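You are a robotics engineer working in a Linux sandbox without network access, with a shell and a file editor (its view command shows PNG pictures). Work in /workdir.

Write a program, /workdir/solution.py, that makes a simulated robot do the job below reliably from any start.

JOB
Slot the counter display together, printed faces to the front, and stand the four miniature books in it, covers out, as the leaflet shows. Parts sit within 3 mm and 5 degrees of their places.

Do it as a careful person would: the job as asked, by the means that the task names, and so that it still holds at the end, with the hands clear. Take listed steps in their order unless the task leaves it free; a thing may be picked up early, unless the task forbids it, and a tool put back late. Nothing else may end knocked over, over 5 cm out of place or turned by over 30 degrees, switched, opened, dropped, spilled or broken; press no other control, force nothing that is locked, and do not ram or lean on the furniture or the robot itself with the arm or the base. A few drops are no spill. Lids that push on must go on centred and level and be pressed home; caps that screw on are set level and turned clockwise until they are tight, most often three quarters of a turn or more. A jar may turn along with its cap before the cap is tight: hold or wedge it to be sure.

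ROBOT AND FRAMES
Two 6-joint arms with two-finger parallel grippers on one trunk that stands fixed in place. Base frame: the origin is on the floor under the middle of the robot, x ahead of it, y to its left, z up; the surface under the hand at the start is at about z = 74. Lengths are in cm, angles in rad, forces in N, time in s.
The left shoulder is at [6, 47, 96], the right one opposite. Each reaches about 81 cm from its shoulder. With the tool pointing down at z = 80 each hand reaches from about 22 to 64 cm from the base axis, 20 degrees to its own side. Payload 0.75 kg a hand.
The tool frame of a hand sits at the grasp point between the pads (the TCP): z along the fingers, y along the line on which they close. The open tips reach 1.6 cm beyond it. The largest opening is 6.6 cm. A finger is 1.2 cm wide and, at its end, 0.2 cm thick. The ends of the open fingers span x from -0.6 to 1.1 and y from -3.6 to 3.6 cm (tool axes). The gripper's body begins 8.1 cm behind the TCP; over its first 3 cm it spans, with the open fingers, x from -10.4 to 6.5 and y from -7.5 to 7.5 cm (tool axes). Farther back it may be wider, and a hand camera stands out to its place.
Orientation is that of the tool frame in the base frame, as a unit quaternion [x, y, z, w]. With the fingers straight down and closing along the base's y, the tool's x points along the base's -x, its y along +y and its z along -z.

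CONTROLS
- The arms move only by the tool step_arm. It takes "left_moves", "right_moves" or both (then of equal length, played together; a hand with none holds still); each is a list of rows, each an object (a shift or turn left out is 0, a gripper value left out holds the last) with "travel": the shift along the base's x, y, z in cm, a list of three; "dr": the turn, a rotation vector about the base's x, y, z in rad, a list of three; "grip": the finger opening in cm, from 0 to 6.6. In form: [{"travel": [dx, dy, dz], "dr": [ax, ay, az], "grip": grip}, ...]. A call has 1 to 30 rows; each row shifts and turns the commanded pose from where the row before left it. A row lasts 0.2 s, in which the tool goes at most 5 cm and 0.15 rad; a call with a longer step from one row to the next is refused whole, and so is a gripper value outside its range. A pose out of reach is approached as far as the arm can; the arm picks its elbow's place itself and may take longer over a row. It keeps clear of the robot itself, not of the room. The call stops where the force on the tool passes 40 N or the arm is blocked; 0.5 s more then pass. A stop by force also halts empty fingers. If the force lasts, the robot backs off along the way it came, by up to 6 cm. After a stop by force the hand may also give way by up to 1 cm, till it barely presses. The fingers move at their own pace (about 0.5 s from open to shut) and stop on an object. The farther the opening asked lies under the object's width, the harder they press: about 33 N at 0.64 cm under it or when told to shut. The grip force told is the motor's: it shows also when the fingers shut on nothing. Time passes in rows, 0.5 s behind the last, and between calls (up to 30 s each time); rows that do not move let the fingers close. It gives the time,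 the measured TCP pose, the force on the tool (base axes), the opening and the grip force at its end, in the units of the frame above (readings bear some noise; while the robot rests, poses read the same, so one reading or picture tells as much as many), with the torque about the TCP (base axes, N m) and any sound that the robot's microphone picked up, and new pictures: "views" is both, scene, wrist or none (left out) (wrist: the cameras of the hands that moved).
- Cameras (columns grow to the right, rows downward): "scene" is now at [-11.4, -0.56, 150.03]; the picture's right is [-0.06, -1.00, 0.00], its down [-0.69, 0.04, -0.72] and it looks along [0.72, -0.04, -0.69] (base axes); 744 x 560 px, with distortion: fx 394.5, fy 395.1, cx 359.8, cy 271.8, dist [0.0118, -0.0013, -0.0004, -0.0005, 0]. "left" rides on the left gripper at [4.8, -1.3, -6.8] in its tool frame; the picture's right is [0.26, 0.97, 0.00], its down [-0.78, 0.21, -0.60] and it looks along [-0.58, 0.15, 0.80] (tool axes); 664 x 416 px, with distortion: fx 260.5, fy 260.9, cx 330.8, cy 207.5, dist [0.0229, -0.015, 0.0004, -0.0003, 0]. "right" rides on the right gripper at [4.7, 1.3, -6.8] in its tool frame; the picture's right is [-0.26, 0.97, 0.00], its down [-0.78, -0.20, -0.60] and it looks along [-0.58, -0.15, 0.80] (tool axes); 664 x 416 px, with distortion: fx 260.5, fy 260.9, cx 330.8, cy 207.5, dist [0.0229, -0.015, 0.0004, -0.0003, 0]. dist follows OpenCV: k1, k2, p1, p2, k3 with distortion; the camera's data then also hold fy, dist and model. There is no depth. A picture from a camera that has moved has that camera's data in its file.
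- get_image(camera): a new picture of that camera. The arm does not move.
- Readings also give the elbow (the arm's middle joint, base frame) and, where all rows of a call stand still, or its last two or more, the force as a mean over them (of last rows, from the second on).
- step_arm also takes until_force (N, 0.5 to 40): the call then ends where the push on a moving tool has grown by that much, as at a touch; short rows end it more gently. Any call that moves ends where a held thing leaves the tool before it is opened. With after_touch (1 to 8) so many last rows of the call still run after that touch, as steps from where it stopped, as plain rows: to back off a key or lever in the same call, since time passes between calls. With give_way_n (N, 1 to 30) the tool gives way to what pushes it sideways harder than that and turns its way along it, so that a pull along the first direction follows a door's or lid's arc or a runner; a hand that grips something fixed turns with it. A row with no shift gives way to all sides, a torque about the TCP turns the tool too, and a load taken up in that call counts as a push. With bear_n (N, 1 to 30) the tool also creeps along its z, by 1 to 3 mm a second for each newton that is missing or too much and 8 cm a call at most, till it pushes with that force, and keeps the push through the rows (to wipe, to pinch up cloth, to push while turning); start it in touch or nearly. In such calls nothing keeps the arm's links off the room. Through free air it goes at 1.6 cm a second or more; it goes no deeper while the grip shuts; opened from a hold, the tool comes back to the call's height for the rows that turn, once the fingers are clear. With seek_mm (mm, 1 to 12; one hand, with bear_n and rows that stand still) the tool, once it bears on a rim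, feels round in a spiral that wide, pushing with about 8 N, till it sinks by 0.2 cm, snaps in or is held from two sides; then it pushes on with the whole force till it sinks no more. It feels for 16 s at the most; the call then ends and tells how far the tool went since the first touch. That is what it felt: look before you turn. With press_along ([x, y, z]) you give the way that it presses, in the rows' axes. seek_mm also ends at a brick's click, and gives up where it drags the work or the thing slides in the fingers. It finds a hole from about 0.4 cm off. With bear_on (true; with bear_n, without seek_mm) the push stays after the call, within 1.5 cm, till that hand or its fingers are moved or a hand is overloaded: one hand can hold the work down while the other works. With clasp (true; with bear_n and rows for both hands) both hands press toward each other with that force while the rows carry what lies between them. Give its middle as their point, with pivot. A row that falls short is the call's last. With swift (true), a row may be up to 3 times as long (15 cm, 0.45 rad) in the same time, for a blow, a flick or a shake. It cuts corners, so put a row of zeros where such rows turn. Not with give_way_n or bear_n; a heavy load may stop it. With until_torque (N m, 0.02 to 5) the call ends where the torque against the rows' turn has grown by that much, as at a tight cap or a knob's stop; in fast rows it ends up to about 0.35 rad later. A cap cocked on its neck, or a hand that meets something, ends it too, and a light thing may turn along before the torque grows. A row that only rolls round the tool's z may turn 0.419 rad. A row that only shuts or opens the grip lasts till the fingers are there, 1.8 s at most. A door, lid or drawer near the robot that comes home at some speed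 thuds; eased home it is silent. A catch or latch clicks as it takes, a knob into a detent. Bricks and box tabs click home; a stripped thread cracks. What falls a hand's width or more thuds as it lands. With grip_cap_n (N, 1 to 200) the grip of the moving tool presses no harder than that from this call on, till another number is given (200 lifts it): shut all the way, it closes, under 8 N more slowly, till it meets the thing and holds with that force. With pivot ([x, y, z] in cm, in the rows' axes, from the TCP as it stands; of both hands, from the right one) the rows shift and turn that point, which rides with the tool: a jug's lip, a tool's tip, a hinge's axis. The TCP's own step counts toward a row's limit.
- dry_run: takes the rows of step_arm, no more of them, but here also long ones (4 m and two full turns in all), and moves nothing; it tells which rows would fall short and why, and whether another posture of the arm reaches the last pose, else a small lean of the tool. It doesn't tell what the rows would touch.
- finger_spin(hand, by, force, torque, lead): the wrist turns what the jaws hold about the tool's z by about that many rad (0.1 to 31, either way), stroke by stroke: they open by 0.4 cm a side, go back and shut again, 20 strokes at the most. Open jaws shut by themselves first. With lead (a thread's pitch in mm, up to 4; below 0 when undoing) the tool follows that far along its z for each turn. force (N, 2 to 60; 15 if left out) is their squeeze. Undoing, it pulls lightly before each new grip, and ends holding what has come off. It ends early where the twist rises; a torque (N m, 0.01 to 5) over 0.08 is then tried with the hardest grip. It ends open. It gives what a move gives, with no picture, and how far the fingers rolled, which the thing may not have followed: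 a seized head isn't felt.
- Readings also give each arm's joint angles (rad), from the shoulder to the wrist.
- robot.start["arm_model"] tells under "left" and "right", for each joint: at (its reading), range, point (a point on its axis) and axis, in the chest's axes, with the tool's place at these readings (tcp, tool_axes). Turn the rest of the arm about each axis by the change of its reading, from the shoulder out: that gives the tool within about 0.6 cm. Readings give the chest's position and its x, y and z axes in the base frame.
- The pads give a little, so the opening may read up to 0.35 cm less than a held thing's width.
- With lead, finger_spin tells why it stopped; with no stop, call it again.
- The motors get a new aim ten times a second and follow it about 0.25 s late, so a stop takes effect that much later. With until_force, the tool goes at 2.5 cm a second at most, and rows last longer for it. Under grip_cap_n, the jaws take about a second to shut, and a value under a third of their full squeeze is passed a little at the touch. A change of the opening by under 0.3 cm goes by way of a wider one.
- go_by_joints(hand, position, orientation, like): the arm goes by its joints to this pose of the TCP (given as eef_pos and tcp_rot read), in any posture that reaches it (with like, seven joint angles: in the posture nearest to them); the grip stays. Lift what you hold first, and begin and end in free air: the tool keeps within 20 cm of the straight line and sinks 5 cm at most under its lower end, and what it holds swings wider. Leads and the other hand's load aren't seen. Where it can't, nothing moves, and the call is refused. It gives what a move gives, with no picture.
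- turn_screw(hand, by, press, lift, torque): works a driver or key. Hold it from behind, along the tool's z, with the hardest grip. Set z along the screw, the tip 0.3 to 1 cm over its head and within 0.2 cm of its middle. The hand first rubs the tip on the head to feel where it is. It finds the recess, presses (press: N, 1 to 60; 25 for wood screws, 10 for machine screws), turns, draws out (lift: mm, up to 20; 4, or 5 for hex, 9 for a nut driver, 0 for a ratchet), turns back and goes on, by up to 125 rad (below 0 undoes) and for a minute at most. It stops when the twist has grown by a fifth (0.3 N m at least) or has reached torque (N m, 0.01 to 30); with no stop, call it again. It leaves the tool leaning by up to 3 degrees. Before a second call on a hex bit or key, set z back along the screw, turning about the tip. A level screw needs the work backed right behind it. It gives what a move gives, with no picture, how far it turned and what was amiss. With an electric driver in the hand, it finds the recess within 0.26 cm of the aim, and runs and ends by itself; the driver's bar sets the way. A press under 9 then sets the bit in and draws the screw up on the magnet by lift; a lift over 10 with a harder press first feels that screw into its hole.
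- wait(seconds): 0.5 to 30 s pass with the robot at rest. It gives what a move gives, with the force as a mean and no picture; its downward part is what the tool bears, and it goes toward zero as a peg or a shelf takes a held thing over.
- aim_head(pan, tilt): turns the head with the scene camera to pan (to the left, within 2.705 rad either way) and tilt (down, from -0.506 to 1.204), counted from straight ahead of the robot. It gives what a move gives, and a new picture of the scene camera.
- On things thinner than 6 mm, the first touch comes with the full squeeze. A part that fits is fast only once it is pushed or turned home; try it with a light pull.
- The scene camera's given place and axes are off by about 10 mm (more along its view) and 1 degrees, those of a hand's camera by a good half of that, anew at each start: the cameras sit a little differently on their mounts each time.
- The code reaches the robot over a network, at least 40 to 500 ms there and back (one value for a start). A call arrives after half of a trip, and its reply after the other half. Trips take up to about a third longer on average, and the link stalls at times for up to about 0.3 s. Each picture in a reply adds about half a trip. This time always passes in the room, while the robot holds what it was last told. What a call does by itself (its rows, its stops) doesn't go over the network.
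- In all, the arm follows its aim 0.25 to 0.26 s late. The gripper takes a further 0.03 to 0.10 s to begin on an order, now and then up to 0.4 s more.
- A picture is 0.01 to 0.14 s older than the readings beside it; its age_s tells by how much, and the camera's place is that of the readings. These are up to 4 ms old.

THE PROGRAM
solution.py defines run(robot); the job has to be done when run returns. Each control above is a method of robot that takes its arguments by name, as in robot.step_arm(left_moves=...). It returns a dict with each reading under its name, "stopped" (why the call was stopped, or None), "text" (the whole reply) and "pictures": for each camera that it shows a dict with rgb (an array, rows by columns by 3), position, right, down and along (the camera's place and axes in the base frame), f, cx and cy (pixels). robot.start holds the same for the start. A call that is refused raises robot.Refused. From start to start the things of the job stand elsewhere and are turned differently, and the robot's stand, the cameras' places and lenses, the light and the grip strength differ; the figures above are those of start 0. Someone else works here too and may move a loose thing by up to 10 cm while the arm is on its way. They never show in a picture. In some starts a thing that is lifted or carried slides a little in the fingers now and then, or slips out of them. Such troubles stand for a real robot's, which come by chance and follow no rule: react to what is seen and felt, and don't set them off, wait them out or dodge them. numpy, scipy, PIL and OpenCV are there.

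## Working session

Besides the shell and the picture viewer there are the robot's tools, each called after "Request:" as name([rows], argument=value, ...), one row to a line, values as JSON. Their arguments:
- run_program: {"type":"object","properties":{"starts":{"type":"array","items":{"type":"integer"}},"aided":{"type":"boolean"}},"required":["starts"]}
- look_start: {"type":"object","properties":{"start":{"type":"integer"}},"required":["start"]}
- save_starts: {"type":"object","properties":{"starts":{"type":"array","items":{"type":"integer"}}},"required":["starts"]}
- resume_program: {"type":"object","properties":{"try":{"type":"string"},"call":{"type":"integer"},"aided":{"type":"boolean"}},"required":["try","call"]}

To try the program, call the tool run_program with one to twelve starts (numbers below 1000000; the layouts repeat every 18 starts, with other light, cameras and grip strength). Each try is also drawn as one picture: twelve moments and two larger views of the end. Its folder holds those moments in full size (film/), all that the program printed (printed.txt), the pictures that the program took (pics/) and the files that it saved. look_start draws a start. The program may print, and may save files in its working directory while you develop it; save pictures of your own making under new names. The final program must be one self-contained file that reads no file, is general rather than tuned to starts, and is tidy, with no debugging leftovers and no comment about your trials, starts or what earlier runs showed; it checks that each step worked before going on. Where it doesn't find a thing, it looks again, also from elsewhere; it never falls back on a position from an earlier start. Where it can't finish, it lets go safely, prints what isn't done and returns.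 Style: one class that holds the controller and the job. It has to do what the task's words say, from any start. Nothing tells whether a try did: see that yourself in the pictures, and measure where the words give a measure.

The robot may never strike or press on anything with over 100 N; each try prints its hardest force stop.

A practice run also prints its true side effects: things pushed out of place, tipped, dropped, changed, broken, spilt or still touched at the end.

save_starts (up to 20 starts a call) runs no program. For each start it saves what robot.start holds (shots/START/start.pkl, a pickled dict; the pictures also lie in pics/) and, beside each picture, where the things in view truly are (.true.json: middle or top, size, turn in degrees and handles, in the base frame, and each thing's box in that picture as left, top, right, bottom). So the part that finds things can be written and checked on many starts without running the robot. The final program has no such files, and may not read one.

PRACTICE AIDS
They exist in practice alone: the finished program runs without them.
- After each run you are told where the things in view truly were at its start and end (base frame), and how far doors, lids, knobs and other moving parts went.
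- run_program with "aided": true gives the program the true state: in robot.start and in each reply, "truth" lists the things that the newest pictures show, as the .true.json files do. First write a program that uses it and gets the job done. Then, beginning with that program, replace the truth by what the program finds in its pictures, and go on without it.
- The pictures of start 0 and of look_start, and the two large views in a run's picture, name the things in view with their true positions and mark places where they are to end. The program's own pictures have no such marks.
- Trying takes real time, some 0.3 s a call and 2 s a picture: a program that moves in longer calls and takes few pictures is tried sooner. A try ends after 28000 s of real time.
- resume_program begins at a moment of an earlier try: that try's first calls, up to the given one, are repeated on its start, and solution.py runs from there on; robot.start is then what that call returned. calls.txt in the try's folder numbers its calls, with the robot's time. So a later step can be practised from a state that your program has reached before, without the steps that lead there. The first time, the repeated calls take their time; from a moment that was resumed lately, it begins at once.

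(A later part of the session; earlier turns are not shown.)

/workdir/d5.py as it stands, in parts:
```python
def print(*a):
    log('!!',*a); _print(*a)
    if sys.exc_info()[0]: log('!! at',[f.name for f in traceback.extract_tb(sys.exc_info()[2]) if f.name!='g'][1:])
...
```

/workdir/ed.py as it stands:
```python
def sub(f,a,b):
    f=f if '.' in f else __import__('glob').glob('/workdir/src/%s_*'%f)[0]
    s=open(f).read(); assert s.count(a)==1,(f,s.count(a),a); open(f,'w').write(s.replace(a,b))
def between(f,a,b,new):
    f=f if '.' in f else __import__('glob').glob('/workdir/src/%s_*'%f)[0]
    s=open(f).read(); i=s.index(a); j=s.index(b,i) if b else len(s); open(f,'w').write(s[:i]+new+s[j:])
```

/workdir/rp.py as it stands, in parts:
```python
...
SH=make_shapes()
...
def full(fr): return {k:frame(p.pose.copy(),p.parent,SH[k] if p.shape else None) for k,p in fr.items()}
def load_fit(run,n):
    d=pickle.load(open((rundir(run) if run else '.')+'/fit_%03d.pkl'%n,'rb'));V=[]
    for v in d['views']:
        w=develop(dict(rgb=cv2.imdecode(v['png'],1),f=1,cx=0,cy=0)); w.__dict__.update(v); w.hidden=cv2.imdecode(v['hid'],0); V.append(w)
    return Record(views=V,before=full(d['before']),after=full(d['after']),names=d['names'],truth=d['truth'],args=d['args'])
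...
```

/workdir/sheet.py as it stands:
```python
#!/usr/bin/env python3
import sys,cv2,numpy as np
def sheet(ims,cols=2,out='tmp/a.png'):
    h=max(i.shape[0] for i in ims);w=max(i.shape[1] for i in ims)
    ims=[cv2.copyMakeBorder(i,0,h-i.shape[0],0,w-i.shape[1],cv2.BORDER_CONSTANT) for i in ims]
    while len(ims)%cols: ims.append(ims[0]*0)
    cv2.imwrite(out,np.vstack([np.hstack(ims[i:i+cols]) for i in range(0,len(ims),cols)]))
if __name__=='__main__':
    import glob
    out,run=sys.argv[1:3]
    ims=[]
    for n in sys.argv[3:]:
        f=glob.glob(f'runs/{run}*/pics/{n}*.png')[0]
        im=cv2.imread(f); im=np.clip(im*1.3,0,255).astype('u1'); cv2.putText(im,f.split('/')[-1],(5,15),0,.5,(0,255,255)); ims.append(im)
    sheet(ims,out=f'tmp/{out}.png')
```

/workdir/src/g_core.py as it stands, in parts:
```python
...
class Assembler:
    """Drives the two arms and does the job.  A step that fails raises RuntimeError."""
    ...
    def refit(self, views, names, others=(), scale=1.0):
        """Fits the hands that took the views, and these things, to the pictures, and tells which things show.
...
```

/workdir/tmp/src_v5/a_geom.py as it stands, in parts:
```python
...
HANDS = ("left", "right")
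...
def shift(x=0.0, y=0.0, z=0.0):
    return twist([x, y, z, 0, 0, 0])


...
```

```bash
cd /workdir; cat src/b_vision.py src/c_fit.py
```

```text
# ---------------------------------------------------------------- pictures

def develop(picture):
    """A picture with its lens data, and its colours in the terms of PAINTS."""
    rgb = picture["rgb"].astype(np.float32)
    logs = np.log(rgb + 4)
    mix = np.array([[1 / 3, 1 / 3, 1 / 3], [1, -1, 0], [-0.5, -0.5, 1]], np.float32)
    colours = cv2.transform(logs, mix)
    few = cv2.blur(colours, (5, 5))[2::5, 2::5].reshape(-1, 3)
    bright = few[few[:, 0] > np.percentile(few[:, 0], 55)]
    white = np.zeros(3)
    for reach in (0.2, 0.12, 0.07, 0.05):
        grey = bright[np.hypot(*(bright - white)[:, 1:].T) < reach]
        if len(grey) > 30:
            white = np.array([np.percentile(grey[:, 0], 65), *np.median(grey[:, 1:], 0)])
    return Record(rgb=rgb, colours=colours - white.astype(np.float32), size=np.array(rgb.shape[1::-1]),
                  focal=np.array([picture["f"], picture.get("fy", picture["f"])]),
                  centre=np.array([picture["cx"], picture["cy"]]),
                  dist=np.array(picture.get("dist", np.zeros(5)), float), maps={})


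def camera_pose(picture):
    pose = np.eye(4)
    axes = np.array([picture["right"], picture["down"], picture["along"]], float).T
    pose[:3, :3] = Rotation.from_matrix(axes).as_matrix()
    pose[:3, 3] = picture["position"]
    return pose


def project(view, points):
    """The pixels of points that are given in the camera's axes."""
    flat = points[..., :2] / np.maximum(points[..., 2:], 0.05)
    x, y = flat[..., 0], flat[..., 1]
    square = np.minimum(x * x + y * y, 3.0)
    k1, k2, p1, p2 = view.dist[:4]
    bent = flat * (1 + square * (k1 + k2 * square))[..., None]
    bent[..., 0] += 2 * p1 * np.clip(x * y, -2, 2) + p2 * (square + 2 * np.minimum(x * x, 3))
    bent[..., 1] += 2 * p2 * np.clip(x * y, -2, 2) + p1 * (square + 2 * np.minimum(y * y, 3))
    return bent * view.focal + view.centre


def within(view, pixels, margin):
    return np.all((pixels > margin) & (pixels < view.size - 1 - margin), axis=-1)


def lookup(image, pixels):
    pixels = pixels.astype(np.float32)
    return cv2.remap(image, pixels[..., 0], pixels[..., 1], cv2.INTER_LINEAR, borderMode=cv2.BORDER_REPLICATE)


def hull_mask(view, hulls):
    """Where convex things, given by their corners in the camera's axes, show."""
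    mask = np.zeros(view.size[::-1], np.uint8)
    steps = np.linspace(0, 1, 9)[:, None, None, None]
    for hull in hulls:
        if hull[:, 2].min() < 1:
            hull = (hull[:, None] * steps + hull[None] * (1 - steps)).reshape(-1, 3)
        hull = hull[hull[:, 2] > 0.4]
        if len(hull) > 2:
            outline = cv2.convexHull(np.round(project(view, hull)).astype(np.int32))
            cv2.fillConvexPoly(mask, outline, 1)
    return mask


def table_front(view, camera):
    """The x of the table's near edge, where the picture first becomes as light and grey as the table's top."""
    xs, ys = np.arange(18, 44, 0.25), np.arange(-45, 46, 1.5)
    pixels = project(view, carry(inverse(camera), corners(xs, ys, [TABLE_Z]))).reshape(len(xs), len(ys), 2)
    colours = lookup(view.colours, pixels)
    top = np.mean((colours[..., 0] > -0.25) & (np.linalg.norm(colours[..., 1:], axis=2) < 0.08), axis=1)
    if top.max() < 0.25:
        raise RuntimeError("the table is not to be seen")
    return xs[np.argmax(top > 0.5 * top.max())]


def cast(bodies, camera, rays, front=0.0):
    """The depth and the expected colour of what rays (x, y, 1) meet first.

    bodies are pairs of a shape and its pose in the camera's axes.  The table begins at x = front."""
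    up = camera[2, :3]
    slope = rays @ up
    depth = np.where(slope < -1e-3, (TABLE_Z - camera[2, 3]) / np.minimum(slope, -1e-3), 1e4)
    spot = camera[:2, 3] + depth[:, None] * (rays @ camera[:2, :3].T)
    on_table = (spot[:, 0] > front) & (spot[:, 0] < 90) & (np.abs(spot[:, 1]) < 70)
    colour = np.where(on_table[:, None], PAINTS["table"], PAINTS["room"])
    for shape, pose in bodies:
        quads, normals = carry(pose, shape.quads), shape.normals @ pose[:3, :3].T
        offsets = np.einsum("fi,fi->f", quads[:, 0], normals)
        facing = np.flatnonzero((offsets < 0) & (quads[..., 2].max(1) > 0))
        chosen = np.arange(len(rays))
        if len(facing) and quads[..., 2].min() > 0.1:
            flat = (quads[..., :2] / quads[..., 2:]).reshape(-1, 2)
            chosen = np.flatnonzero(np.all((rays[:, :2] >= flat.min(0)) & (rays[:, :2] <= flat.max(0)), 1))
        if not len(facing) or not len(chosen):
            continue
        quads = quads[facing]
        walls = np.cross(np.roll(quads, -1, 1), quads).transpose(1, 2, 0)
        ray, face = np.nonzero((rays[chosen] @ walls).min(0) >= 0)
        ray, face = chosen[ray], facing[face]
        far = offsets[face] / np.minimum(np.einsum("ni,ni->n", rays[ray], normals[face]), -1e-9)
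        order = np.argsort(-far)
        order = order[far[order] < depth[ray[order]]]
        ray, face = ray[order], face[order]
        depth[ray] = far[order]
        colour[ray] = shape.paints[face]
        colour[ray, 0] -= SHADE * (1 - np.maximum(normals[face] @ up, -0.3))
    return depth, colour


def image_normals(view, points, ways):
    """The normals of edges in the picture, and their pixels for each cm."""
    run = (ways[:, :2] - points[:, :2] / points[:, 2:] * ways[:, 2:]) / points[:, 2:] * view.focal[0]
    pace = np.linalg.norm(run, axis=1) + 1e-6
    return np.c_[run[:, 1], -run[:, 0]] / pace[:, None], pace


def visible_edges(view, camera, bodies, wanted, pitch):
    """Points on the edges of the wanted bodies that the camera should see.

    They lie about pitch pixels apart and come with the colours that are to be
    expected before and behind the edge."""
    found = []
    for number, name in enumerate(wanted):
        shape, pose = bodies[name]
        points = carry(pose, shape.points)
        normal, pace = image_normals(view, points, shape.ways @ pose[:3, :3].T)
        stride = 2 ** np.clip(np.round(np.log2(pitch / (pace * SPACING))), 0, np.where(shape.printed, 2, 6))
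        legible = points @ pose[:3, 1] / (points ** 2).sum(1) * view.focal[0] > 2.5 * view.aside
        keep = ((shape.order % stride == 0) & (legible | ~shape.printed) & (points[:, 2] > 2)
                & within(view, project(view, points), 3))
        found.append([column[keep] for column in (np.full(len(keep), name), shape.line + 1000 * number,
                                                  points, normal, shape.printed)])
    name, line, points, normal, printed = columns = [np.concatenate(column) for column in zip(*found)]
    if len(name):
        keep = lookup(view.hidden, project(view, points)[:, None])[:, 0] == 0
        keep &= cast(bodies.values(), camera, points / points[:, 2:])[0] > points[:, 2] - 0.03
        name, line, points, normal, printed = (column[keep] for column in columns)
    rays, beside = points / points[:, 2:], np.c_[normal, np.zeros(len(name))] * view.aside / view.focal[0]
    before, behind = np.split(cast(bodies.values(), camera, np.vstack([rays - beside, rays + beside]), view.front)[1], 2)
    for owner in np.unique(name[printed]):
        dots = printed & (name == owner)
        behind[dots], before[dots] = (tone(paint, 0) for paint in bodies[owner][0].dot_paints)
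    keep = np.linalg.norm((behind - before) * [LIGHT, 1, 1], axis=1) > 0.08
    return Record(name=name[keep], line=line[keep], points=points[keep], normal=normal[keep],
                  before=before[keep], behind=behind[keep])


def edge_scores(view, edges, pixels):
    """How well the picture shows each expected edge at pixels along its normal."""
    weights = np.array([LIGHT, 1, 1], np.float32)
    along_edge = edges.normal[:, None, ::-1] * [1.0, -1.0]
    line = sum(lookup(view.colours, pixels + step * along_edge) for step in (-1, 0, 1)) / 3 * weights
    line = cv2.blur(line, (3, 1))
    before, behind = line[:, :-8], line[:, 8:]
    want_before, want_behind = ((side * weights).astype(np.float32)[:, None] for side in (edges.before, edges.behind))
    want, rise = want_behind - want_before, behind - before
    size = np.linalg.norm(want, axis=2)
    along = np.maximum((rise * want).sum(2) / size, 0)
    agree = along / (np.linalg.norm(rise, axis=2) + 0.01)
    off = np.array([before - want_before, behind - want_behind])
    off[..., 0] -= np.clip(off[..., 0].mean(0), -1.3 * LIGHT, 0)
    misfit = (off ** 2).sum((0, 3)) / (0.1 + 0.25 * size) ** 2
    score = np.tanh(along / (0.05 + 0.3 * size)) * agree ** 2 / (1 + (misfit / 3) ** 2)
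    return score * (lookup(view.hidden, pixels[:, 4:-4]) == 0)


def finger_edges(view, tool, hand):
    """Points on the outline of the camera's own fingers, with outward normals."""
    points, ways, inner, line = finger_shape(view.gap)
    points = carry(tool, points)
    normal, _ = image_normals(view, points, ways @ tool[:3, :3].T)
    outward = project(view, points) - project(view, carry(tool, inner))
    normal *= np.sign((outward * normal).sum(1))[:, None]
    return Record(name=np.full(len(points), hand), line=line, points=points, normal=normal)


def finger_scores(view, edges, pixels):
    """How well a black finger ends at pixels along each normal."""
    line = cv2.blur(lookup(view.colours, pixels), (3, 1))
    before, behind = line[:, :-8], line[:, 8:]
    black = (before[..., 0] < -0.9) & (np.linalg.norm(before[..., 1:], axis=2) < 0.3)
    return black * np.tanh(np.maximum(behind[..., 0] - np.maximum(before[..., 0], -1.7), 0) / 0.6)


def edge_peaks(view, pixels, steps, score):
    """The places where the colour changes most steeply, with their scores."""
    raw = cv2.blur(lookup(view.rgb, pixels), (3, 1))
    steep = np.linalg.norm(raw[:, 5:-3] - raw[:, 3:-5], axis=2)
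    left, middle, right = steep[:, :-2], steep[:, 1:-1], steep[:, 2:]
    fine = 0.5 * (left - right) / np.minimum(left - 2 * middle + right, -1e-3)
    places = steps[1:-1] + (steps[1] - steps[0]) * np.clip(fine, -0.5, 0.5)
    worth = score[:, 1:-1] * (middle > left) * (middle >= right) * middle / (middle + 2)
    best = np.argsort(-worth, axis=1)[:, :4]
    return np.take_along_axis(places, best, 1), np.take_along_axis(worth, best, 1)


def edge_pull(view, camera, points, normal):
    """Pixels along the normal for each cm that points move along the base's axes."""
    sideways = normal * view.focal / points[:, 2:]
    inward = -(sideways * points[:, :2]).sum(1) / points[:, 2]
    return np.c_[sideways, inward] @ camera[:3, :3].T


# ---------------------------------------------------------------- fitting

def frame(pose, parent=None, shape=None):
    return Record(pose=pose, parent=parent, shape=shape)


def lineage(frames, name):
    return [] if name is None else [name] + lineage(frames, frames[name].parent)


def placed(frames, name):
    """The pose of a frame in the base's axes."""
    return np.eye(4) if name is None else placed(frames, frames[name].parent) @ frames[name].pose


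def attach(frames, name, parent):
    frames[name].pose = inverse(placed(frames, parent)) @ placed(frames, name)
    frames[name].parent = parent


def slopes_of(frames, view, edges, free):
    """Pixels that each edge point moves along its normal with the free frames."""
    camera = placed(frames, view.camera)
    pull, spots = edge_pull(view, camera, edges.points, edges.normal), carry(camera, edges.points)
    names, owner = np.unique(edges.name, return_inverse=True)
    slopes = [np.zeros((len(pull), 0))]
    for name in free:
        pose = placed(frames, name)
        moved = np.array([name in lineage(frames, other) for other in names], float)[owner]
        moved -= name in lineage(frames, view.camera)
        slopes += [part @ pose[:3, :3] * moved[:, None] for part in (pull, np.cross(spots - pose[:3, 3], pull))]
    return np.hstack(slopes)


def measure(frames, view, wanted, free, doubt, pitch):
    """Looks for the edges of the wanted things in one picture.

    doubt is a square root of the covariance of the free frames.  Where a hand
    is what is wanted, it is the outline of the camera's own fingers."""
    camera = placed(frames, view.camera)
    if wanted[0] in HANDS:
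        edges, scores = finger_edges(view, inverse(frames[view.camera].pose), wanted[0]), finger_scores
    else:
        bodies = {name: (part.shape, inverse(camera) @ placed(frames, name)) for name, part in frames.items() if part.shape}
        edges, scores = visible_edges(view, camera, bodies, wanted, pitch), edge_scores
    if not len(edges.name):
        return None
    slopes = slopes_of(frames, view, edges, free)
    reach = np.clip(2.5 * np.percentile(np.linalg.norm(slopes @ doubt, axis=1), 90) + 3, 4, 80)
    steps = np.arange(-np.ceil(3 * reach / view.aside) - 4, np.ceil(3 * reach / view.aside) + 5) * view.aside / 3
    pixels = project(view, edges.points)[:, None] + steps[:, None] * edges.normal[:, None]
    score = scores(view, edges, pixels) * within(view, pixels[:, 4:-4], 1)
    places, worth = edge_peaks(view, pixels, steps[4:-4], score)
    _, line, count = np.unique(edges.line, return_inverse=True, return_counts=True)
    return Record(name=edges.name, slopes=slopes, steps=steps[4:-4], score=score, places=places,
                  worth=worth, weight=1 / np.sqrt(1 + count[line] / 4), edges=edges, view=view)


def rough_step(sights, step, offset, doubt, random):
    """Adds to a step, within doubt, what puts most edge points on edges, by ever narrower sampling."""
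    rows = [np.abs(sight.slopes @ doubt).max(1) > 0.1 for sight in sights]
    parts = [(sight.slopes[chosen], sight.score[chosen].astype(np.float32), sight.weight[chosen], sight.steps)
             for sight, chosen in zip(sights, rows) if chosen.any()]
    if not parts:
        return step
    _, sizes, modes = np.linalg.svd(np.vstack([part[0] for part in parts]) @ doubt, full_matrices=False)
    modes = modes[sizes / np.sqrt(sum(map(np.sum, rows))) > 0.25]
    if not len(modes):
        return step
    doubt = doubt @ modes.T

    def merit(draws, root):
        total = -0.5 * ((draws + offset @ modes.T) ** 2).sum(1)
        for slopes, score, weight, steps in parts:
            stride = steps[1] - steps[0]
            blur = np.clip(0.3 * np.median(np.linalg.norm(slopes @ doubt @ root, axis=1)), 0.7, 5) / stride
            wide = cv2.GaussianBlur(cv2.dilate(score, np.ones((1, 2 * int(blur) + 1))), (6 * int(blur) + 3, 1), blur)
            columns = ((slopes @ doubt @ draws.T + (slopes @ step - steps[0])[:, None]) / stride).astype(np.float32)
            lines = np.repeat(np.arange(len(score), dtype=np.float32)[:, None], len(draws), 1)
            total += weight @ cv2.remap(wide, columns, lines, cv2.INTER_LINEAR)
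        return total

    ends = [np.zeros(len(modes))]
    for width in (1.4, 0.9, 0.4):
        mean, root = ends[0], np.eye(len(modes)) * width
        for _ in range(3 + len(modes)):
            draws = mean + random.standard_normal((40 + 50 * len(modes), len(modes))) @ root.T
            draws[0] = mean
            best = draws[np.argsort(-merit(draws, root))[:6 + 3 * len(modes)]]
            mean = best[:len(best) // 2].mean(0)
            root = np.linalg.cholesky(0.8 * np.cov(best.T).reshape(len(modes), -1) + 0.2 * root @ root.T)
        ends.append(mean)
    return step + doubt @ ends[np.argmax(merit(np.array(ends), 0 * root))]


def fine_step(sights, offset, sigma, widths):
    """The least-squares step onto the nearest edges, and its covariance."""
    slopes, places, worth, weight = (np.concatenate([getattr(sight, key) for sight in sights])
                                     for key in ("slopes", "places", "worth", "weight"))
    slopes = slopes * sigma
    step = np.zeros(len(sigma))
    for width in widths:
        share = worth * np.exp(-0.5 * ((places - (slopes @ step)[:, None]) / width) ** 2)
        share /= share.sum(1, keepdims=True) + 0.08
        trust = (share * worth).sum(1) * weight ** 2 / (0.6 * width) ** 2
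        aim = (share * places).sum(1) / (share.sum(1) + 1e-9)
        normal = slopes.T @ (slopes * trust[:, None]) + np.eye(len(sigma))
        step = np.linalg.solve(normal, slopes.T @ (trust * aim) - offset)
    return step * sigma, np.linalg.inv(normal) * np.outer(sigma, sigma)


def fit(frames, views, wanted, free, rough=(1.0, 0.4), pitch=7):
    """Moves the free frames till the wanted things lie on their edges in the pictures.

    free gives each frame's standard deviations about its own axes.  The result
    tells for each thing how many edge points should show, and what share does."""
    sigma = np.concatenate([np.maximum(free[name], 1e-6) for name in free])
    first = {name: frames[name].pose for name in free}
    moved, covariance = np.zeros(len(sigma)), np.diag(sigma ** 2)
    random = np.random.default_rng(0)
    stages = list(rough) + [(2.0, 1.6, 1.3, 1.1), (1.2, 1.0, 0.8, 0.8), (0.8, 0.7, 0.7)]
    for stage in stages:
        doubt = np.diag(sigma) * (stage if np.isscalar(stage) else 0)
        sights = [measure(frames, view, wanted, free, doubt, pitch * (1.5 if np.isscalar(stage) else 1)) for view in views]
        sights = [sight for sight in sights if sight]
        if not sights:
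            return Record(count=dict.fromkeys(wanted, 0), share=dict.fromkeys(wanted, 0.0), sigma=dict(free), sights=[])
        if np.isscalar(stage):
            step = np.zeros(len(sigma))
            for own in np.arange(len(sigma)).reshape(-1, 6):
                step = rough_step(sights, step, (moved / sigma)[own] * stage, doubt[:, own], random)
        else:
            step, covariance = fine_step(sights, moved / sigma, sigma, stage)
        moved += step
        for name, six in zip(free, moved.reshape(-1, 6)):
            frames[name].pose = first[name] @ twist(six)
    name = np.concatenate([sight.name for sight in sights])
    found = np.concatenate([(sight.worth * (np.abs(sight.places - (sight.slopes @ step)[:, None]) < 1.3)).max(1)
                            for sight in sights])
    return Record(count={key: int((name == key).sum()) for key in wanted},
                  share={key: float(np.minimum(found[name == key] / 0.4, 1).sum() / max((name == key).sum(), 1)) for key in wanted},
                  sigma=dict(zip(free, np.sqrt(np.diag(covariance)).reshape(-1, 6))), sights=sights)
```

```bash
cd /workdir; cat src/d_arm.py src/e_search.py; cat harness.py; cat ed.py sm lg2
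```

```text
# ---------------------------------------------------------------- arms

MOTORS = [0, 1, 3, 4, 5, 6]


def forward(arm, angles):
    """The tool's poses, and the poses of the six links, for rows of joint angles."""
    angles = np.atleast_2d(angles)
    pose, links = np.eye(4), []
    for axis, point, angle in zip(arm.axes, arm.points, angles.T):
        step = np.tile(np.eye(4), (len(angle), 1, 1))
        step[:, :3, :3] = Rotation.from_rotvec(np.outer(angle, axis)).as_matrix()
        step[:, :3, 3] = point - step[:, :3, :3] @ point
        pose = pose @ step
        links.append(pose)
    return pose @ arm.tool, links


def make_arm(model, chest):
    """The arm's geometry with all joints at zero."""
    axes = np.array(model["axis"], float)[MOTORS]
    tool = shift(*np.add(model["tcp"], chest))
    tool[:3, :3] = Rotation.from_matrix(np.transpose(model["tool_axes"])).as_matrix()
    arm = Record(axes=axes / np.linalg.norm(axes, axis=1, keepdims=True), tool=tool,
                 points=np.array(model["point"], float)[MOTORS] + chest)
    tools, links = forward(arm, -np.array(model["at"])[MOTORS])
    return Record(tool=tools[0], limits=np.array(model["range"])[MOTORS],
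                  axes=np.array([link[0, :3, :3] @ axis for link, axis in zip(links, arm.axes)]),
                  points=np.array([carry(link[0], point) for link, point in zip(links, arm.points)]))


def backward(arm, poses):
    """Joint angles for poses of the tool, and how far (cm) they are from any limit."""
    poses = np.reshape(poses, (-1, 4, 4))
    shoulder, elbow, wrist = arm.points[[1, 2, 4]]
    ahead = np.append((wrist - shoulder)[:2], 0) / np.hypot(*(wrist - shoulder)[:2])
    left = np.cross([0, 0, 1], ahead)
    upper, fore = (complex(part @ ahead, part[2]) for part in (elbow - shoulder, wrist - elbow))
    to = poses[:, :3] @ np.append(carry(inverse(arm.tool), wrist), 1) - shoulder
    far = np.linalg.norm(to, axis=1)
    bend = -np.arccos(np.clip((far ** 2 - abs(upper) ** 2 - abs(fore) ** 2) / (2 * abs(upper * fore)), -1, 1))
    rise = np.arcsin(to[:, 2] / far) - np.angle(abs(upper) + abs(fore) * np.exp(1j * bend))
    angles = np.zeros((len(poses), 6))
    angles[:, 0] = np.arctan2(to @ left, to @ ahead) * np.sign(arm.axes[0, 2])
    angles[:, 1] = (np.angle(upper) - rise) * np.sign(arm.axes[1] @ left)
    angles[:, 2] = (np.angle(fore / upper) - bend) * np.sign(arm.axes[2] @ left)
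    basis = np.c_[np.cross(arm.axes[4], arm.axes[3]), arm.axes[4], arm.axes[3]]
    rest = basis.T @ forward(arm, angles)[1][2][:, :3, :3].transpose(0, 2, 1) @ poses[:, :3, :3] @ arm.tool[:3, :3].T @ basis
    angles[:, 3] = np.arctan2(rest[:, 1, 2], rest[:, 0, 2])
    angles[:, 4] = np.arccos(np.clip(rest[:, 2, 2], -1, 1))
    angles[:, 5] = np.arctan2(rest[:, 2, 1], -rest[:, 2, 0]) * np.sign(arm.axes[5] @ arm.axes[3])
    low = np.maximum(arm.limits[:, 0], [-9, -9, -9, -1.9, 0.2, -9])
    high = np.minimum(arm.limits[:, 1], [9, 9, 9, 1.9, 9, 9])
    room = 25 * np.minimum(angles - low, high - angles).min(1)
    return angles, np.minimum(room, abs(upper) + abs(fore) - far)


def jacobian(arm, angles):
    """How the tool shifts and turns, in the base's axes, with each joint."""
    tools, links = forward(arm, angles)
    axes = np.array([link[0, :3, :3] @ axis for link, axis in zip(links, arm.axes)])
    points = np.array([carry(link[0], point) for link, point in zip(links, arm.points)])
    return np.vstack([np.cross(axes, tools[0, :3, 3] - points).T, axes.T])


def friction(arm, angles):
    """For rows of angles, what each joint's aim needs against sag, and half the span in which friction holds it."""
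    wrist = forward(arm, angles)[1][2][:, :2] @ np.append(arm.points[4], 1)
    lever = np.outer(np.linalg.norm(wrist - arm.points[1, :2], axis=1), [0, 1, 0, 0, 0, 0])
    return (([0, 0, -9, 0, 2, 0] - 0.41 * lever) / 1000,
            np.maximum([2.5, -2.5, 7, 3, 4, 2.5] + 0.36 * lever, 2.5) / 1000)


def difference(pose, other):
    """The shift and turn, in the base's axes, that take the other pose to this one."""
    return np.concatenate([pose[:3, 3] - other[:3, 3], rotvec(pose[:3, :3] @ other[:3, :3].T)])


def displaced(poses, six):
    """Poses shifted, and turned about their own origins, in the base's axes."""
    poses = np.array(poses)
    poses[..., :3, :3] = twist(six)[:3, :3] @ poses[..., :3, :3]
    poses[..., :3, 3] += six[:3]
    return poses


def line(start, end, pace):
    """Poses along a straight line, its start left out, at most pace (cm) apart."""
    six = difference(end, start)
    count = int(max(np.linalg.norm(six[:3]), 25 * np.linalg.norm(six[3:])) / pace) + 1
    return np.array([displaced(start, six * (step + 1) / count) for step in range(count)])


def limb_boxes(arm, angles):
    """Boxes, as pose and two corners, around the upper arm and the forearm."""
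    links = forward(arm, angles)[1]
    boxes = []
    for link, start, end, thick in ((1, 1, 2, 5.0), (2, 2, 4, 3.5)):
        along = arm.points[end] - arm.points[start]
        length = np.linalg.norm(along)
        pose = shift(*arm.points[start])
        pose[:3, :3] = np.c_[along / length, arm.axes[1], np.cross(along / length, arm.axes[1])]
        boxes.append((links[link][0] @ pose, np.array([-3, -4, -thick]), np.array([length + 2, 4, thick])))
    return boxes


def box_corners(box):
    pose, low, high = box
    return carry(pose, corners(*zip(low, high)))


def box_distance(poses, points, box):
    """For each pose, how far points that ride on it stay outside a box; below zero inside."""
    pose, low, high = box
    local = (inverse(pose)[:3] @ poses).astype(np.float32)
    local[..., 3] -= (low + high) / 2
    spots = local.transpose(1, 0, 2).reshape(-1, 4) @ np.c_[points, np.ones(len(points))].T.astype(np.float32)
    beyond = np.abs(spots.reshape(3, len(poses), -1)) - ((high - low) / 2).astype(np.float32)[:, None, None]
    deepest = beyond.max(0).min(1)
    beyond = np.maximum(beyond, 0, out=beyond)
    return np.sqrt(np.einsum("ipn,ipn->pn", beyond, beyond).min(1)) + np.minimum(deepest, 0)


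def box_skin(low, high, pitch):
    """Points all over the faces of a box."""
    points = corners(*(np.linspace(a, b, int((b - a) / pitch) + 2) for a, b in zip(low, high)))
    return points[np.any(np.isclose(points, low) | np.isclose(points, high), axis=1)]


# ---------------------------------------------------------------- searching

def likeness(colours, want):
    """From 0 to 1, how well colours go with an expected one."""
    slack = 0.035 + 0.22 * np.hypot(want[1], want[2])
    return np.exp(-0.5 * (((colours - want) / [0.5, slack, slack]) ** 2).sum(-1))


def paint_map(view, paint, up):
    """For each pixel, what speaks for or against a face with this paint."""
    if (paint, up) not in view.maps:
        alike = likeness(view.colours, np.array(paint) - [SHADE * (1 - up), 0, 0])
        bare = np.exp(-0.5 * (view.colours[..., 1:] ** 2).sum(2) / 0.035 ** 2)
        worth = 0.35 if paint == PAINTS["pages"] else 1.0
        score = worth * np.minimum(1.5 * alike, 1) - (1 - alike) * (0.2 + 0.8 * bare)
        view.maps[paint, up] = np.pad(np.where(view.hidden, 0, score), 1).astype(np.float32)
    return view.maps[paint, up]


def skin(pieces, count):
    """Points spread over shapes at their poses, with their normals and paints."""
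    quads = np.vstack([carry(pose, shape.quads) for shape, pose in pieces])
    normals = np.vstack([shape.normals @ pose[:3, :3].T for shape, pose in pieces])
    paints = np.vstack([shape.paints for shape, _ in pieces])
    areas = np.concatenate([shape.areas for shape, _ in pieces])
    face = np.searchsorted(np.cumsum(areas), (np.arange(count) + 0.5) / count * areas.sum())
    u, v = (np.outer([0.7549, 0.5698], np.arange(count)) % 1)[..., None]
    a, b, c, d = quads[face].transpose(1, 0, 2)
    return (a + u * (b - a)) * (1 - v) + (d + u * (c - d)) * v, normals[face], paints[face]


def colour_match(view, camera, surface, stance, spots):
    """How well a picture shows a surface's colours, in this stance, at each of the spots."""
    points, normals, paints = surface
    normals, back = normals @ stance[:3, :3].T, inverse(camera)
    kinds, kind = np.unique(np.c_[paints, normals[:, 2] > 0.6], axis=0, return_inverse=True)
    total = np.zeros(len(spots))
    for number, (*paint, up) in enumerate(kinds):
        chosen = (kind.ravel() == number) & (normals[:, 2] > -0.6)
        seen = (carry(back, spots)[:, None] + carry(stance, points[chosen]) @ camera[:3, :3]).astype(np.float32)
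        weight = -np.einsum("spi,pi->sp", seen, normals[chosen] @ camera[:3, :3]) / np.linalg.norm(seen, axis=2)
        pixels = seen[..., :2] / np.maximum(seen[..., 2:], 0.1) * view.focal + view.centre + 1.5
        column, row = np.clip(pixels, 0, view.size + 1).astype(int).transpose(2, 0, 1)
        total += (paint_map(view, tuple(paint), up)[row, column] * np.maximum(weight, 0)).sum(1)
    return 4 * total / len(points)


def search(frames, views, pieces, stances, xs, ys, height):
    """The best few places for a group of shapes, as matches and poses.

    Each of the stances is tried all over the ranges of x and y, raised by what
    the function height gives for the ground there."""
    surface = skin(pieces, 240 * min(len(pieces), 2))
    shape = pieces[0][0]
    pitch = min(1.2, np.sort(shape.high - shape.low)[1] / 8)

    def matches(spots, stances):
        spots[:, 2] = height(spots)
        return np.array([sum(colour_match(view, placed(frames, view.camera), surface, stance, spots) for view in views)
                         for stance in stances]) / len(views)

    spots = corners(np.arange(*xs, 3 * pitch), np.arange(*ys, 3 * pitch), [0])
    spots = spots[np.argsort(-matches(spots, stances[::max(1, len(stances) // 4)]).max(0))[:16]]
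    spots = (spots[:, None] + corners([-pitch, 0, pitch], [-pitch, 0, pitch], [0])).reshape(-1, 3)
    match = matches(spots, stances)
    best = []
    for stance, spot in zip(*np.unravel_index(np.argsort(-match, axis=None)[:400], match.shape)):
        pose = shift(*spots[spot]) @ stances[stance]
        box = carry(pose, corners(*zip(shape.low, shape.high)))
        if len(best) < 4 and all(np.linalg.norm(box[:, None] - other, axis=2).min(1).max() > 2 * pitch for *_, other in best):
            best.append((match[stance, spot], pose, box))
    return [entry[:2] for entry in best]


def facing_vote(frames, view, name):
    """Above zero where a thing's marks show it as it is, below where it is half a turn off."""
    camera = placed(frames, view.camera)
    bodies = {key: (part.shape, inverse(camera) @ placed(frames, key)) for key, part in frames.items() if part.shape}
    spots, normal, *paints = frames[name].shape.marks
    vote = 0.0
    for sign, pose in ((1, bodies[name][1]), (-1, bodies[name][1] @ turn(z=180))):
        points = carry(pose, spots)
        pixels = project(view, points)
        open_by = -(pose[:3, :3] @ normal) @ points.T / (points ** 2).sum(1) * view.focal[0]
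        shown = (within(view, pixels, 3) & (points[:, 2] > 2) & (open_by > 1.2)
                 & (lookup(view.hidden, pixels[:, None])[:, 0] == 0))
        if shown.any():
            points, pixels = points[shown], pixels[shown]
            clear = cast(bodies.values(), camera, points / points[:, 2:])[0] > points[:, 2] - 0.1
            colours = lookup(view.colours, pixels[:, None])[:, 0]
            first, second = (np.linalg.norm((colours - tone(paint, 0)) * [LIGHT, 1, 1], axis=1) for paint in paints)
            leaning = (second - first) / (first + second)
            vote += sign * (leaning * clear * np.minimum(open_by[shown] / 3, 2)).sum() / len(spots)
    return vote
import sys, pickle, glob, time, copy, os, traceback
np.set_printoptions(precision=2, suppress=True, linewidth=200)
NAMES={'display plinth':'plinth','front lip':'lip','middle panel':'middle','back panel':'back','card step':'step','header sign':'header','side panel holder':'side holder','cross panel holder':'cross holder'}
REC=open('rec.pkl','wb')
def pack(r):
    r=dict(r); r['pictures']={c:dict(p,rgb=cv2.imencode('.png',p['rgb'])[1]) for c,p in (r.get('pictures') or {}).items()}
    return r
class Tap:
    def __init__(s,robot): s.r=robot; s.start=robot.start; s.Refused=robot.Refused; s.n=0; s.last=robot.start; s.truth=[]; pickle.dump(('start',{},pack(robot.start)),REC)
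    def __getattr__(s,k):
        f=getattr(s.r,k)
        def g(**kw):
            r=f(**kw); s.n+=1
            if 'left_joint angles' in r: s.last=r
            else: s.pic=r
            pickle.dump((k,kw,pack(r)),REC); REC.flush()
            if r.get('truth'): s.truth=r['truth']
            return r
        return g
LOG=open('log.txt','w'); _print=print
def log(*a):
    _print(*a,file=LOG); LOG.flush()
class Dev(Assembler):
    def __init__(s,robot):
        s.shots=0
        tap=Tap(robot)
        if robot.start['time']>0:
            ang=np.array(robot.start['left_joint angles']+robot.start['right_joint angles'])
            near=[f for f in glob.glob('/workdir/runs/*/ck_*.pkl') if abs(float(f.split('_')[-1][:-4])/robot.start['time']-1)<.05]
            f=min(near,key=lambda f:np.abs(pickle.load(open(f,'rb'))['_ang']-ang).max()); d=pickle.load(open(f,'rb'))
            print('resumed',f)
            s.__dict__.update(d); s.robot=tap; tap.n=d['_n']; s.shapes=make_shapes()
            for k,p in s.frames.items():
                if p.shape: p.shape=s.shapes[k]
            s.note(robot.start)
        else: super().__init__(tap)
    def say(s,*a): log('[%d %.0fs]'%(s.robot.n,s.robot.last['time']),*a)
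    def lite(s): return {k:frame(p.pose.copy(),p.parent,bool(p.shape)) for k,p in s.frames.items()}
    def checkpoint(s,tag):
        d={k:v for k,v in s.__dict__.items() if k not in('robot','shapes')}
        d['frames']=s.lite(); d['_n']=s.robot.n; d['_ang']=s.robot.last['left_joint angles']+s.robot.last['right_joint angles']
        pickle.dump(d,open('ck_%03d_%s_%.1f.pkl'%(s.robot.n,tag.replace(' ','-'),s.robot.last['time']),'wb'))
        s.say('== checkpoint',tag)
    def truth_of(s,name):
        c=[t for t in s.robot.truth if NAMES.get(t['name'],t['name'].split()[0])==name or (name in SIDES and t['name']=='side panel')]
        if not c: return None
        mid=s.pose(name)@shift(z=s.shapes[name].high[2]/2)
        return min(c,key=lambda t:np.linalg.norm(t['centre']-mid[:3,3]))
    def error(s,name,ref=None):
        t=s.truth_of(name)
        if not t: return '-'
        mid=s.pose(name)@shift(z=s.shapes[name].high[2]/2)
        e=mid[:3,3]-t['centre']; a=wrap(yaw_of(mid)-t['yaw']-(90 if name in SIDES+BOOKS else 0))
        return '%s %.1f'%(e,a)
    def look(s,*c):
        views=super().look(*c)
        for v in views: v.call=s.robot.n
        return views
    def refit(s,views,names,*a,**k):
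        before=s.lite(); t=time.time()
        r=super().refit(views,names,*a,**k)
        s.shots+=1
        s.say('  fit#%d'%s.shots,'+'.join(v.camera.split()[0] for v in views),' '.join('%s %d/%.2f'%(n,r.count[n],r.share[n]) for i,n in enumerate(names) if i==0 or r.count[n]>=25 and r.share[n]<.5),
              'moved',untwist(inverse(placed(before,names[0]))@s.pose(names[0]))*[1,1,1,1/DEG,1/DEG,1/DEG],'err',s.error(names[0]),'%.1fs'%(time.time()-t))
        V=[]
        for v in views:
            d={k:x for k,x in v.__dict__.items() if k not in('colours','maps','rgb','hidden')}
            d['png']=cv2.imencode('.png',v.rgb.astype('u1'))[1]; d['hid']=cv2.imencode('.png',v.hidden)[1]; V.append(d)
        pickle.dump(dict(views=V,before=before,after=s.lite(),names=names,args=(a,k),truth=s.robot.truth),open('fit_%03d.pkl'%s.shots,'wb'))
        return r
    def stock(s):
        for n in s.things(): s.say('   ',n,s.pose(n)[:3,3],round(yaw_of(s.pose(n))),'err',s.error(n),'vote %.2f'%s.votes[n] if n in s.votes else '')
    def stroke(s,hand,start,end,point=(0,0,TIP),free=True):
        super().stroke(hand,start,end,point,free)
        ax=s.seat(hand.held) if hand.held else end
        d=(carry(s.pose(hand.name),point)-carry(end,point))@ax[:3,:3]
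        s.say('   stroke' if free else '   THRUST',hand.name[0],'miss',d,'rot',(rotvec(s.pose(hand.name)[:3,:3]@end[:3,:3].T)@ax[:3,:3]/DEG).round(1))
    def set_gap(s,hand,gap):
        super().set_gap(hand,gap); s.say('  gap',hand.name,gap,'->',hand.gap)
    def take(s,hand,name,g):
        s.say('TAKE',name,'cost %.1f tilt %.0f'%(g.cost,np.arccos(-g.taking[2,2])/DEG)); super().take(hand,name,g)
    def drag(s,path):
        s.say('DRAG',s.pose('plinth')[:2,3],round(yaw_of(s.pose('plinth'))),'to',path[-1][:2,3]); super().drag(path)
    def true_offset(s,name):
        t,p=s.truth_of(name),s.truth_of('plinth')
        if not t or not p: return '-'
        P=shift(*p['centre'])@turn(z=p['yaw'])@shift(z=-1)
        c=carry(inverse(P@SEATS[name]),t['centre'])-[0,0,s.shapes[name].high[2]/2]
        return '%s yaw %.0f tilt %s'%(c,wrap(t['yaw']+(90 if name in SIDES+BOOKS else 0)-yaw_of(P@SEATS[name])),t['tilt'])
    def report(s,name,tag):
        o=inverse(s.seat(name))@s.pose(name); h=s.shapes[name].high[2]/2
        s.say(tag,name,'ends',*s.offsets(name),'lean %.1f'%(rotvec(o)/DEG)[0],'mid',carry(o,[0,0,h])-[0,0,h],'true',s.true_offset(name),'Fz',s.robot.last[s.worker(name).name+'_force'][2])
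    def line_up(s,hand,*a):
        super().line_up(hand,*a); s.report(hand.held,' LINED')
    def slide(s,hand,pose,*a,**k):
        super().slide(hand,pose,*a,**k)
        if hand.held=="step" and s.entering("step"): s.say("   slid",*s.offsets("step"),"miss",difference(s.pose(hand.name),pose)*[1,1,1,57,57,57])
    def reckon_aim(s,hand,lag):
        a=hand.aim.copy(); super().reckon_aim(hand,lag)
        if np.abs(a-hand.aim).max()>.002: s.say("   reckon",hand.name,((hand.aim-a)*1000).round())
    def wiggle(s,hand,*a):
        super().wiggle(hand,*a); s.say('   wiggle',a[1],*s.offsets(hand.held))
    def push(s,hand,start,end,*a):
        r=super().push(hand,start,end,*a); s.report(hand.held,' PUSHED to %.2f'%end); return r
    def survey(s):
        if s.robot.start['time']==0:
            super().survey(); s.stock()
    def set_plinth(s):
        super().set_plinth(); s.checkpoint('plinth')
    def recover(s):
        s.say('RECOVER'); super().recover(); s.stock()
    def check_facing(s,name):
        v=s.votes[name]; super().check_facing(name); s.say('  facing',name,'%.2f->%.2f'%(v,s.votes[name]),s.error(name))
    def put(s,hand,goal):
        s.say('PUT',hand.held,goal[:3,3],round(yaw_of(goal))); super().put(hand,goal)
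    def fit_in(s,name):
        super().fit_in(name); s.report(name,'FREE fault %.2f'%s.fault(name)); s.checkpoint(name)
    def review(s):
        super().review()
        for n in BOOKS: s.report(n,'REVIEW fault %.2f'%s.fault(n))
    def withdraw(s):
        super().withdraw(); s.look('scene')
        for n in ORDER:
            if n in s.frames and s.frames[n].parent=='plinth': s.say('END',n,'fault %.2f'%s.fault(n),'true',s.true_offset(n))
def sub(f,a,b):
    f=f if '.' in f else __import__('glob').glob('/workdir/src/%s_*'%f)[0]
    s=open(f).read(); assert s.count(a)==1,(f,s.count(a),a); open(f,'w').write(s.replace(a,b))
def between(f,a,b,new):
    f=f if '.' in f else __import__('glob').glob('/workdir/src/%s_*'%f)[0]
    s=open(f).read(); i=s.index(a); j=s.index(b,i) if b else len(s); open(f,'w').write(s[:i]+new+s[j:])
#!/bin/bash
# sm RUN : summary of all starts of a run
for d in runs/$1_*; do echo "== $d"; ./lg2 $(basename $d) | grep -E "!! |FREE|END|Error|PUT" | sed -E 's/^\[([0-9]+) ([0-9]+)s\] FREE fault ([^ ]+) ([a-z ]+) ends.*/\4@\2(\3)/; s/^\[.*END ([a-z ]+) fault [^ ]+ true/\1/; s/ yaw -?0//; s/ tilt 0//; s/^\[[0-9]+ [0-9]+s\] PUT ([a-z]+).*/put-\1/' | tr -d "'" | tr '\n' ' ' | sed 's/!! /\n  /g' | cut -c1-700; echo; done
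#!/bin/bash
sed -n "/${2:-.}/,\$p" runs/$1*/log.txt | grep -vE '^  File|^    |^Traceback' | sed -e 's/  */ /g; s/\[ /[/g; s/ \]/]/g; s/\([ \[-]\)0\./\1./g; s/-\. /0 /g; s/ \. / 0 /g' | cut -c1-${W:-210}
```

```bash
cd /workdir; cat rp.py; grep -l "step is not where" runs/02[3-6]*/log.txt; for d in runs/026_start78 runs/026_start85; do grep -B3 "step is not where" $d*/log.txt | cut -c1-200; done
```

```text
"""offline tools: replay of recorded replies, and viewing of saved fits"""
import glob,os,sys,pickle,json,time
os.makedirs('/workdir/tmp/rp',exist_ok=True); sys.path.insert(0,'/workdir'); os.chdir('/workdir/tmp/rp')
exec(''.join(open(f).read() for f in sorted(glob.glob('/workdir/src/[a-y]_*.py')))+'\n'+open('/workdir/harness.py').read())
from sheet import sheet as _sheet
SH=make_shapes()
def sheet(ims,cols=2): _sheet(ims,cols,'/workdir/tmp/a.png')
def rundir(run): return glob.glob('/workdir/runs/%s'%(run if 'start' in run else run+'_*'))[0]
def records(run):
    f=open(rundir(run)+'/rec.pkl','rb');out=[]
    while True:
        try: k,kw,r=pickle.load(f)
        except EOFError: return out
        out.append((k,kw,r))
def unpack(r):
    return dict(r,pictures={c:dict(p,rgb=cv2.imdecode(p['rgb'],1)) for c,p in r['pictures'].items()})
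class Replay:
    Refused=type('Refused',(Exception,),{})
    def __init__(s,run): s.rec=records(run); s.start=unpack(s.rec[0][2]); s.i=0
    def __getattr__(s,k):
        def g(**kw):
            s.i+=1
            if s.i>=len(s.rec) or s.rec[s.i][0]!=k: raise EOFError('replay ends at %d %s'%(s.i,k))
            return unpack(s.rec[s.i][2])
        return g
def full(fr): return {k:frame(p.pose.copy(),p.parent,SH[k] if p.shape else None) for k,p in fr.items()}
def load_fit(run,n):
    d=pickle.load(open((rundir(run) if run else '.')+'/fit_%03d.pkl'%n,'rb'));V=[]
    for v in d['views']:
        w=develop(dict(rgb=cv2.imdecode(v['png'],1),f=1,cx=0,cy=0)); w.__dict__.update(v); w.hidden=cv2.imdecode(v['hid'],0); V.append(w)
    return Record(views=V,before=full(d['before']),after=full(d['after']),names=d['names'],truth=d['truth'],args=d['args'])
def overlay(view,frames,zoom=1.5,box=None,wanted=None,dots=True):
    im=np.clip(view.rgb[...,::-1]*1.3,0,255).astype('u1')
    im[view.hidden>0]=im[view.hidden>0]*0.7+np.array([50,0,0])
    s=measure(frames,view,wanted or [n for n in frames if frames[n].shape],{},np.zeros((0,0)),5)
    if box=='auto' and s:
        px=project(view,s.edges.points); box=(*np.maximum(px.min(0)-15,0).astype(int),*np.minimum(px.max(0)+15,view.size).astype(int))
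    x0,y0,x1,y1=box if box not in(None,'auto') else (0,0,*view.size)
    if zoom>20: zoom=zoom/max(x1-x0,1.3*(y1-y0))
    im=cv2.resize(im[y0:y1,x0:x1],None,fx=zoom,fy=zoom,interpolation=cv2.INTER_CUBIC)
    if s and dots:
        px=(project(view,s.edges.points)-[x0,y0]+.5)*zoom-.5
        f=(s.worth*(np.abs(s.places)<1.3)).max(1)
        for p,w in zip(px,f):
            cv2.circle(im,tuple(np.round(p*16).astype(int)),14,(0,255,0) if w>.3 else (0,255,255) if w>.1 else (0,0,255),-1,shift=4,lineType=cv2.LINE_AA)
    return im
if __name__=='__main__':
    run=sys.argv[1]; ims=[]
    for a in sys.argv[2:]:
        f=load_fit(run,int(a.strip('bnz')))
        ims+=[overlay(v,f.before if 'b' in a else f.after,750,'auto',f.names[:1] if 'z' in a else None,'n' not in a) for v in f.views]
    sheet(ims,min(2,len(ims)))
runs/024_start63/log.txt
runs/026_start78/log.txt
runs/026_start85/log.txt
[108 221s] TAKE step cost 0.3 tilt 0
[111 226s]   fit#24 right+scene step 106/0.42 moved [0. 0. 0. 0. 0. 0.] err [ 0.1  -0.46  0.  ] -0.6 0.6s
[111 226s]   fit#25 right+scene step 105/0.42 moved [0. 0. 0. 0. 0. 0.] err [ 0.1  -0.46  0.  ] -0.6 0.7s
!! Trouble: the step is not where it was
--
[119 254s]    reckon right [-0.  0.  0.  0.  0. -7.]
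[121 254s]   fit#27 right+scene step 105/0.41 moved [0. 0. 0. 0. 0. 0.] err [ 0.18 -0.45  0.  ] -0.6 0.9s
[121 254s]   fit#28 right+scene step 101/0.41 moved [0. 0. 0. 0. 0. 0.] err [ 0.18 -0.45  0.  ] -0.6 0.8s
!! Trouble: the step is not where it was
--
[128 276s] TAKE step cost 1.0 tilt 0
[131 281s]   fit#30 right+scene step 104/0.34 moved [0. 0. 0. 0. 0. 0.] err [ 0.2  -0.47  0.  ] -0.5 0.6s
[131 281s]   fit#31 right+scene step 99/0.34 moved [0. 0. 0. 0. 0. 0.] err [ 0.2  -0.47  0.  ] -0.5 0.7s
!! Trouble: the step is not where it was
[10 13s] TAKE step cost 0.0 tilt 0
[13 42s]   fit#2 right+scene step 149/0.41 moved [0. 0. 0. 0. 0. 0.] err [ 0.09 -0.05 -0.  ] 0.3 1.0s
[13 42s]   fit#3 right+scene step 149/0.41 moved [0. 0. 0. 0. 0. 0.] err [ 0.09 -0.05 -0.  ] 0.3 0.9s
!! Trouble: the step is not where it was
--
[19 60s]    reckon right [ 4.  0.  0. -1.  0. 10.]
[21 60s]   fit#5 right+scene step 111/0.32 moved [0. 0. 0. 0. 0. 0.] err [ 0.08 -0.03 -0.  ] 0.1 1.0s
[21 60s]   fit#6 right+scene step 105/0.30 moved [0. 0. 0. 0. 0. 0.] err [ 0.08 -0.03 -0.  ] 0.1 1.7s
!! Trouble: the step is not where it was
--
[27 78s]    reckon right [  0.   0.   9.   0. -13.   4.]
[29 78s]   fit#8 right+scene step 160/0.26 moved [0. 0. 0. 0. 0. 0.] err [ 0.08 -0.04 -0.  ] 0.1 1.5s
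[29 78s]   fit#9 right+scene step 160/0.26 moved [0. 0. 0. 0. 0. 0.] err [ 0.08 -0.04 -0.  ] 0.1 1.1s
!! Trouble: the step is not where it was
--
[34 88s] TAKE step cost 0.7 tilt 0
[37 96s]   fit#11 right+scene step 117/0.30 moved [0. 0. 0. 0. 0. 0.] err [ 0.08 -0.03 -0.  ] 0.3 2.0s
[37 96s]   fit#12 right+scene step 114/0.31 moved [0. 0. 0. 0. 0. 0.] err [ 0.08 -0.03 -0.  ] 0.3 1.3s
!! Trouble: the step is not where it was
```

```bash
cd /workdir; python3 - <<'E'
from ed import *
between('c','    name = np.concatenate([sight.name for sight in sights])',None,'''    result = Record(count={}, share={}, best={}, sigma=dict(zip(free, np.sqrt(np.diag(covariance)).reshape(-1, 6))))
    worths = [(sight.worth * (np.abs(sight.places - (sight.slopes @ step)[:, None]) < 1.3)).max(1) for sight in sights]
    for name in wanted:
        counts = np.array([np.sum(sight.name == name) for sight in sights])
        hits = np.array([np.minimum(worth[sight.name == name] / 0.4, 1).sum() for sight, worth in zip(sights, worths)])
        result.count[name], result.share[name] = counts.sum(), hits.sum() / max(counts.sum(), 1)
        result.best[name] = np.max(hits / np.maximum(counts, 25))
    return result
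''')
sub('c','''            return Record(count=dict.fromkeys(wanted, 0), share=dict.fromkeys(wanted, 0.0), sigma=dict(free), sights=[])''',
'''            nothing = dict.fromkeys(wanted, 0)
            return Record(count=nothing, share=nothing, best=nothing, sigma=free)''')
sub('c','''tells for each thing how many edge points should show, and what share does."""''','''tells for each thing how many edge points should show, and what share does,
    in all pictures together and in the best one."""''')
sub('rp.py',"w.hidden=cv2.imdecode(v['hid'],0);","w.hidden=cv2.imdecode(v['hid'],0); w.front=v.get('front',25);")
E
grep -n "sights\b" src/*.py | grep -v "^src/c_fit"; grep -n "\.edges\|\.view\b" src/*.py | head
cat > t37.py <<'E'
from rp import *
def again(f,names,others=(),scale=1):
    a=Assembler.__new__(Assembler); a.shapes=SH; a.frames=full(f.before); a.done=[]; a.gone=set(); a.votes={}; a.setbacks=0
    a.hands={h:Record(name=h,held=next((n for n,p in a.frames.items() if p.parent==h+' hold'),None)) for h in HANDS}; a.learn_offsets=lambda *x:None
    return a,a.refit(f.views,names,others,scale)
if __name__=='__main__':
  for run,ns in (('026_start78',(24,27,30,33,34)),('026_start85',(2,5,8,11,14,15))):
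    for n in ns:
        f=load_fit(run,n)
        if f.names[0]!='step': continue
        a,r=again(f,f.names,*f.args[0]); s='%s %d  %d %.2f best %.2f |'%(run,n,r.count['step'],r.share['step'],r.best['step'])
        for d in ((2,0),(0,3),(-3,-2),(5,4)):
            f=load_fit(run,n); f.before['step'].pose=shift(*d)@f.before['step'].pose
            for sc in (1,3):
                a,r=again(f,f.names,f.args[0][0],sc); s+=' %.2f/%.2f'%(r.share['step'],r.best['step'])
        print(s)
E
python3 t37.py
```

```text
026_start78 24  105 0.42 best 0.61 | 0.12/0.16 0.41/0.61 0.23/0.32 0.42/0.61 0.04/0.13 0.41/0.62 0.19/0.21 0.24/0.28
026_start78 27  105 0.41 best 0.61 | 0.12/0.20 0.41/0.54 0.17/0.34 0.41/0.55 0.04/0.13 0.20/0.36 0.25/0.29 0.24/0.29
026_start78 30  104 0.34 best 0.66 | 0.10/0.16 0.34/0.50 0.18/0.35 0.33/0.62 0.04/0.09 0.20/0.42 0.14/0.15 0.12/0.13
026_start78 33  100 0.44 best 0.65 | 0.11/0.14 0.44/0.49 0.23/0.40 0.43/0.63 0.04/0.15 0.20/0.22 0.20/0.23 0.21/0.24
026_start78 34  108 0.63 best 0.62 | 0.10/0.19 0.64/0.62 0.45/0.49 0.62/0.62 0.05/0.09 0.04/0.21 0.12/0.12 0.12/0.12
026_start85 2  149 0.41 best 0.74 | 0.28/0.29 0.41/0.74 0.04/0.08 0.40/0.75 0.04/0.14 0.33/0.33 0.05/0.06 0.09/0.10
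026_start85 5  111 0.33 best 0.71 | 0.08/0.13 0.31/0.52 0.08/0.09 0.07/0.08 0.16/0.17 0.21/0.53 0.05/0.05 0.10/0.10
026_start85 8  160 0.26 best 0.76 | 0.21/0.28 0.20/0.28 0.02/0.07 0.23/0.73 0.03/0.14 0.22/0.49 0.02/0.02 0.01/0.01
026_start85 11  117 0.30 best 0.67 | 0.15/0.16 0.28/0.51 0.06/0.06 0.18/0.67 0.03/0.12 0.27/0.40 0.08/0.09 0.08/0.09
026_start85 14  106 0.38 best 0.75 | 0.29/0.29 0.28/0.28 0.04/0.08 0.37/0.75 0.04/0.15 0.26/0.36 0.06/0.06 0.06/0.06
026_start85 15  124 0.50 best 0.63 | 0.35/0.37 0.38/0.39 0.03/0.10 0.47/0.47 0.01/0.01 0.42/0.42 0.03/0.03 0.12/0.13
```

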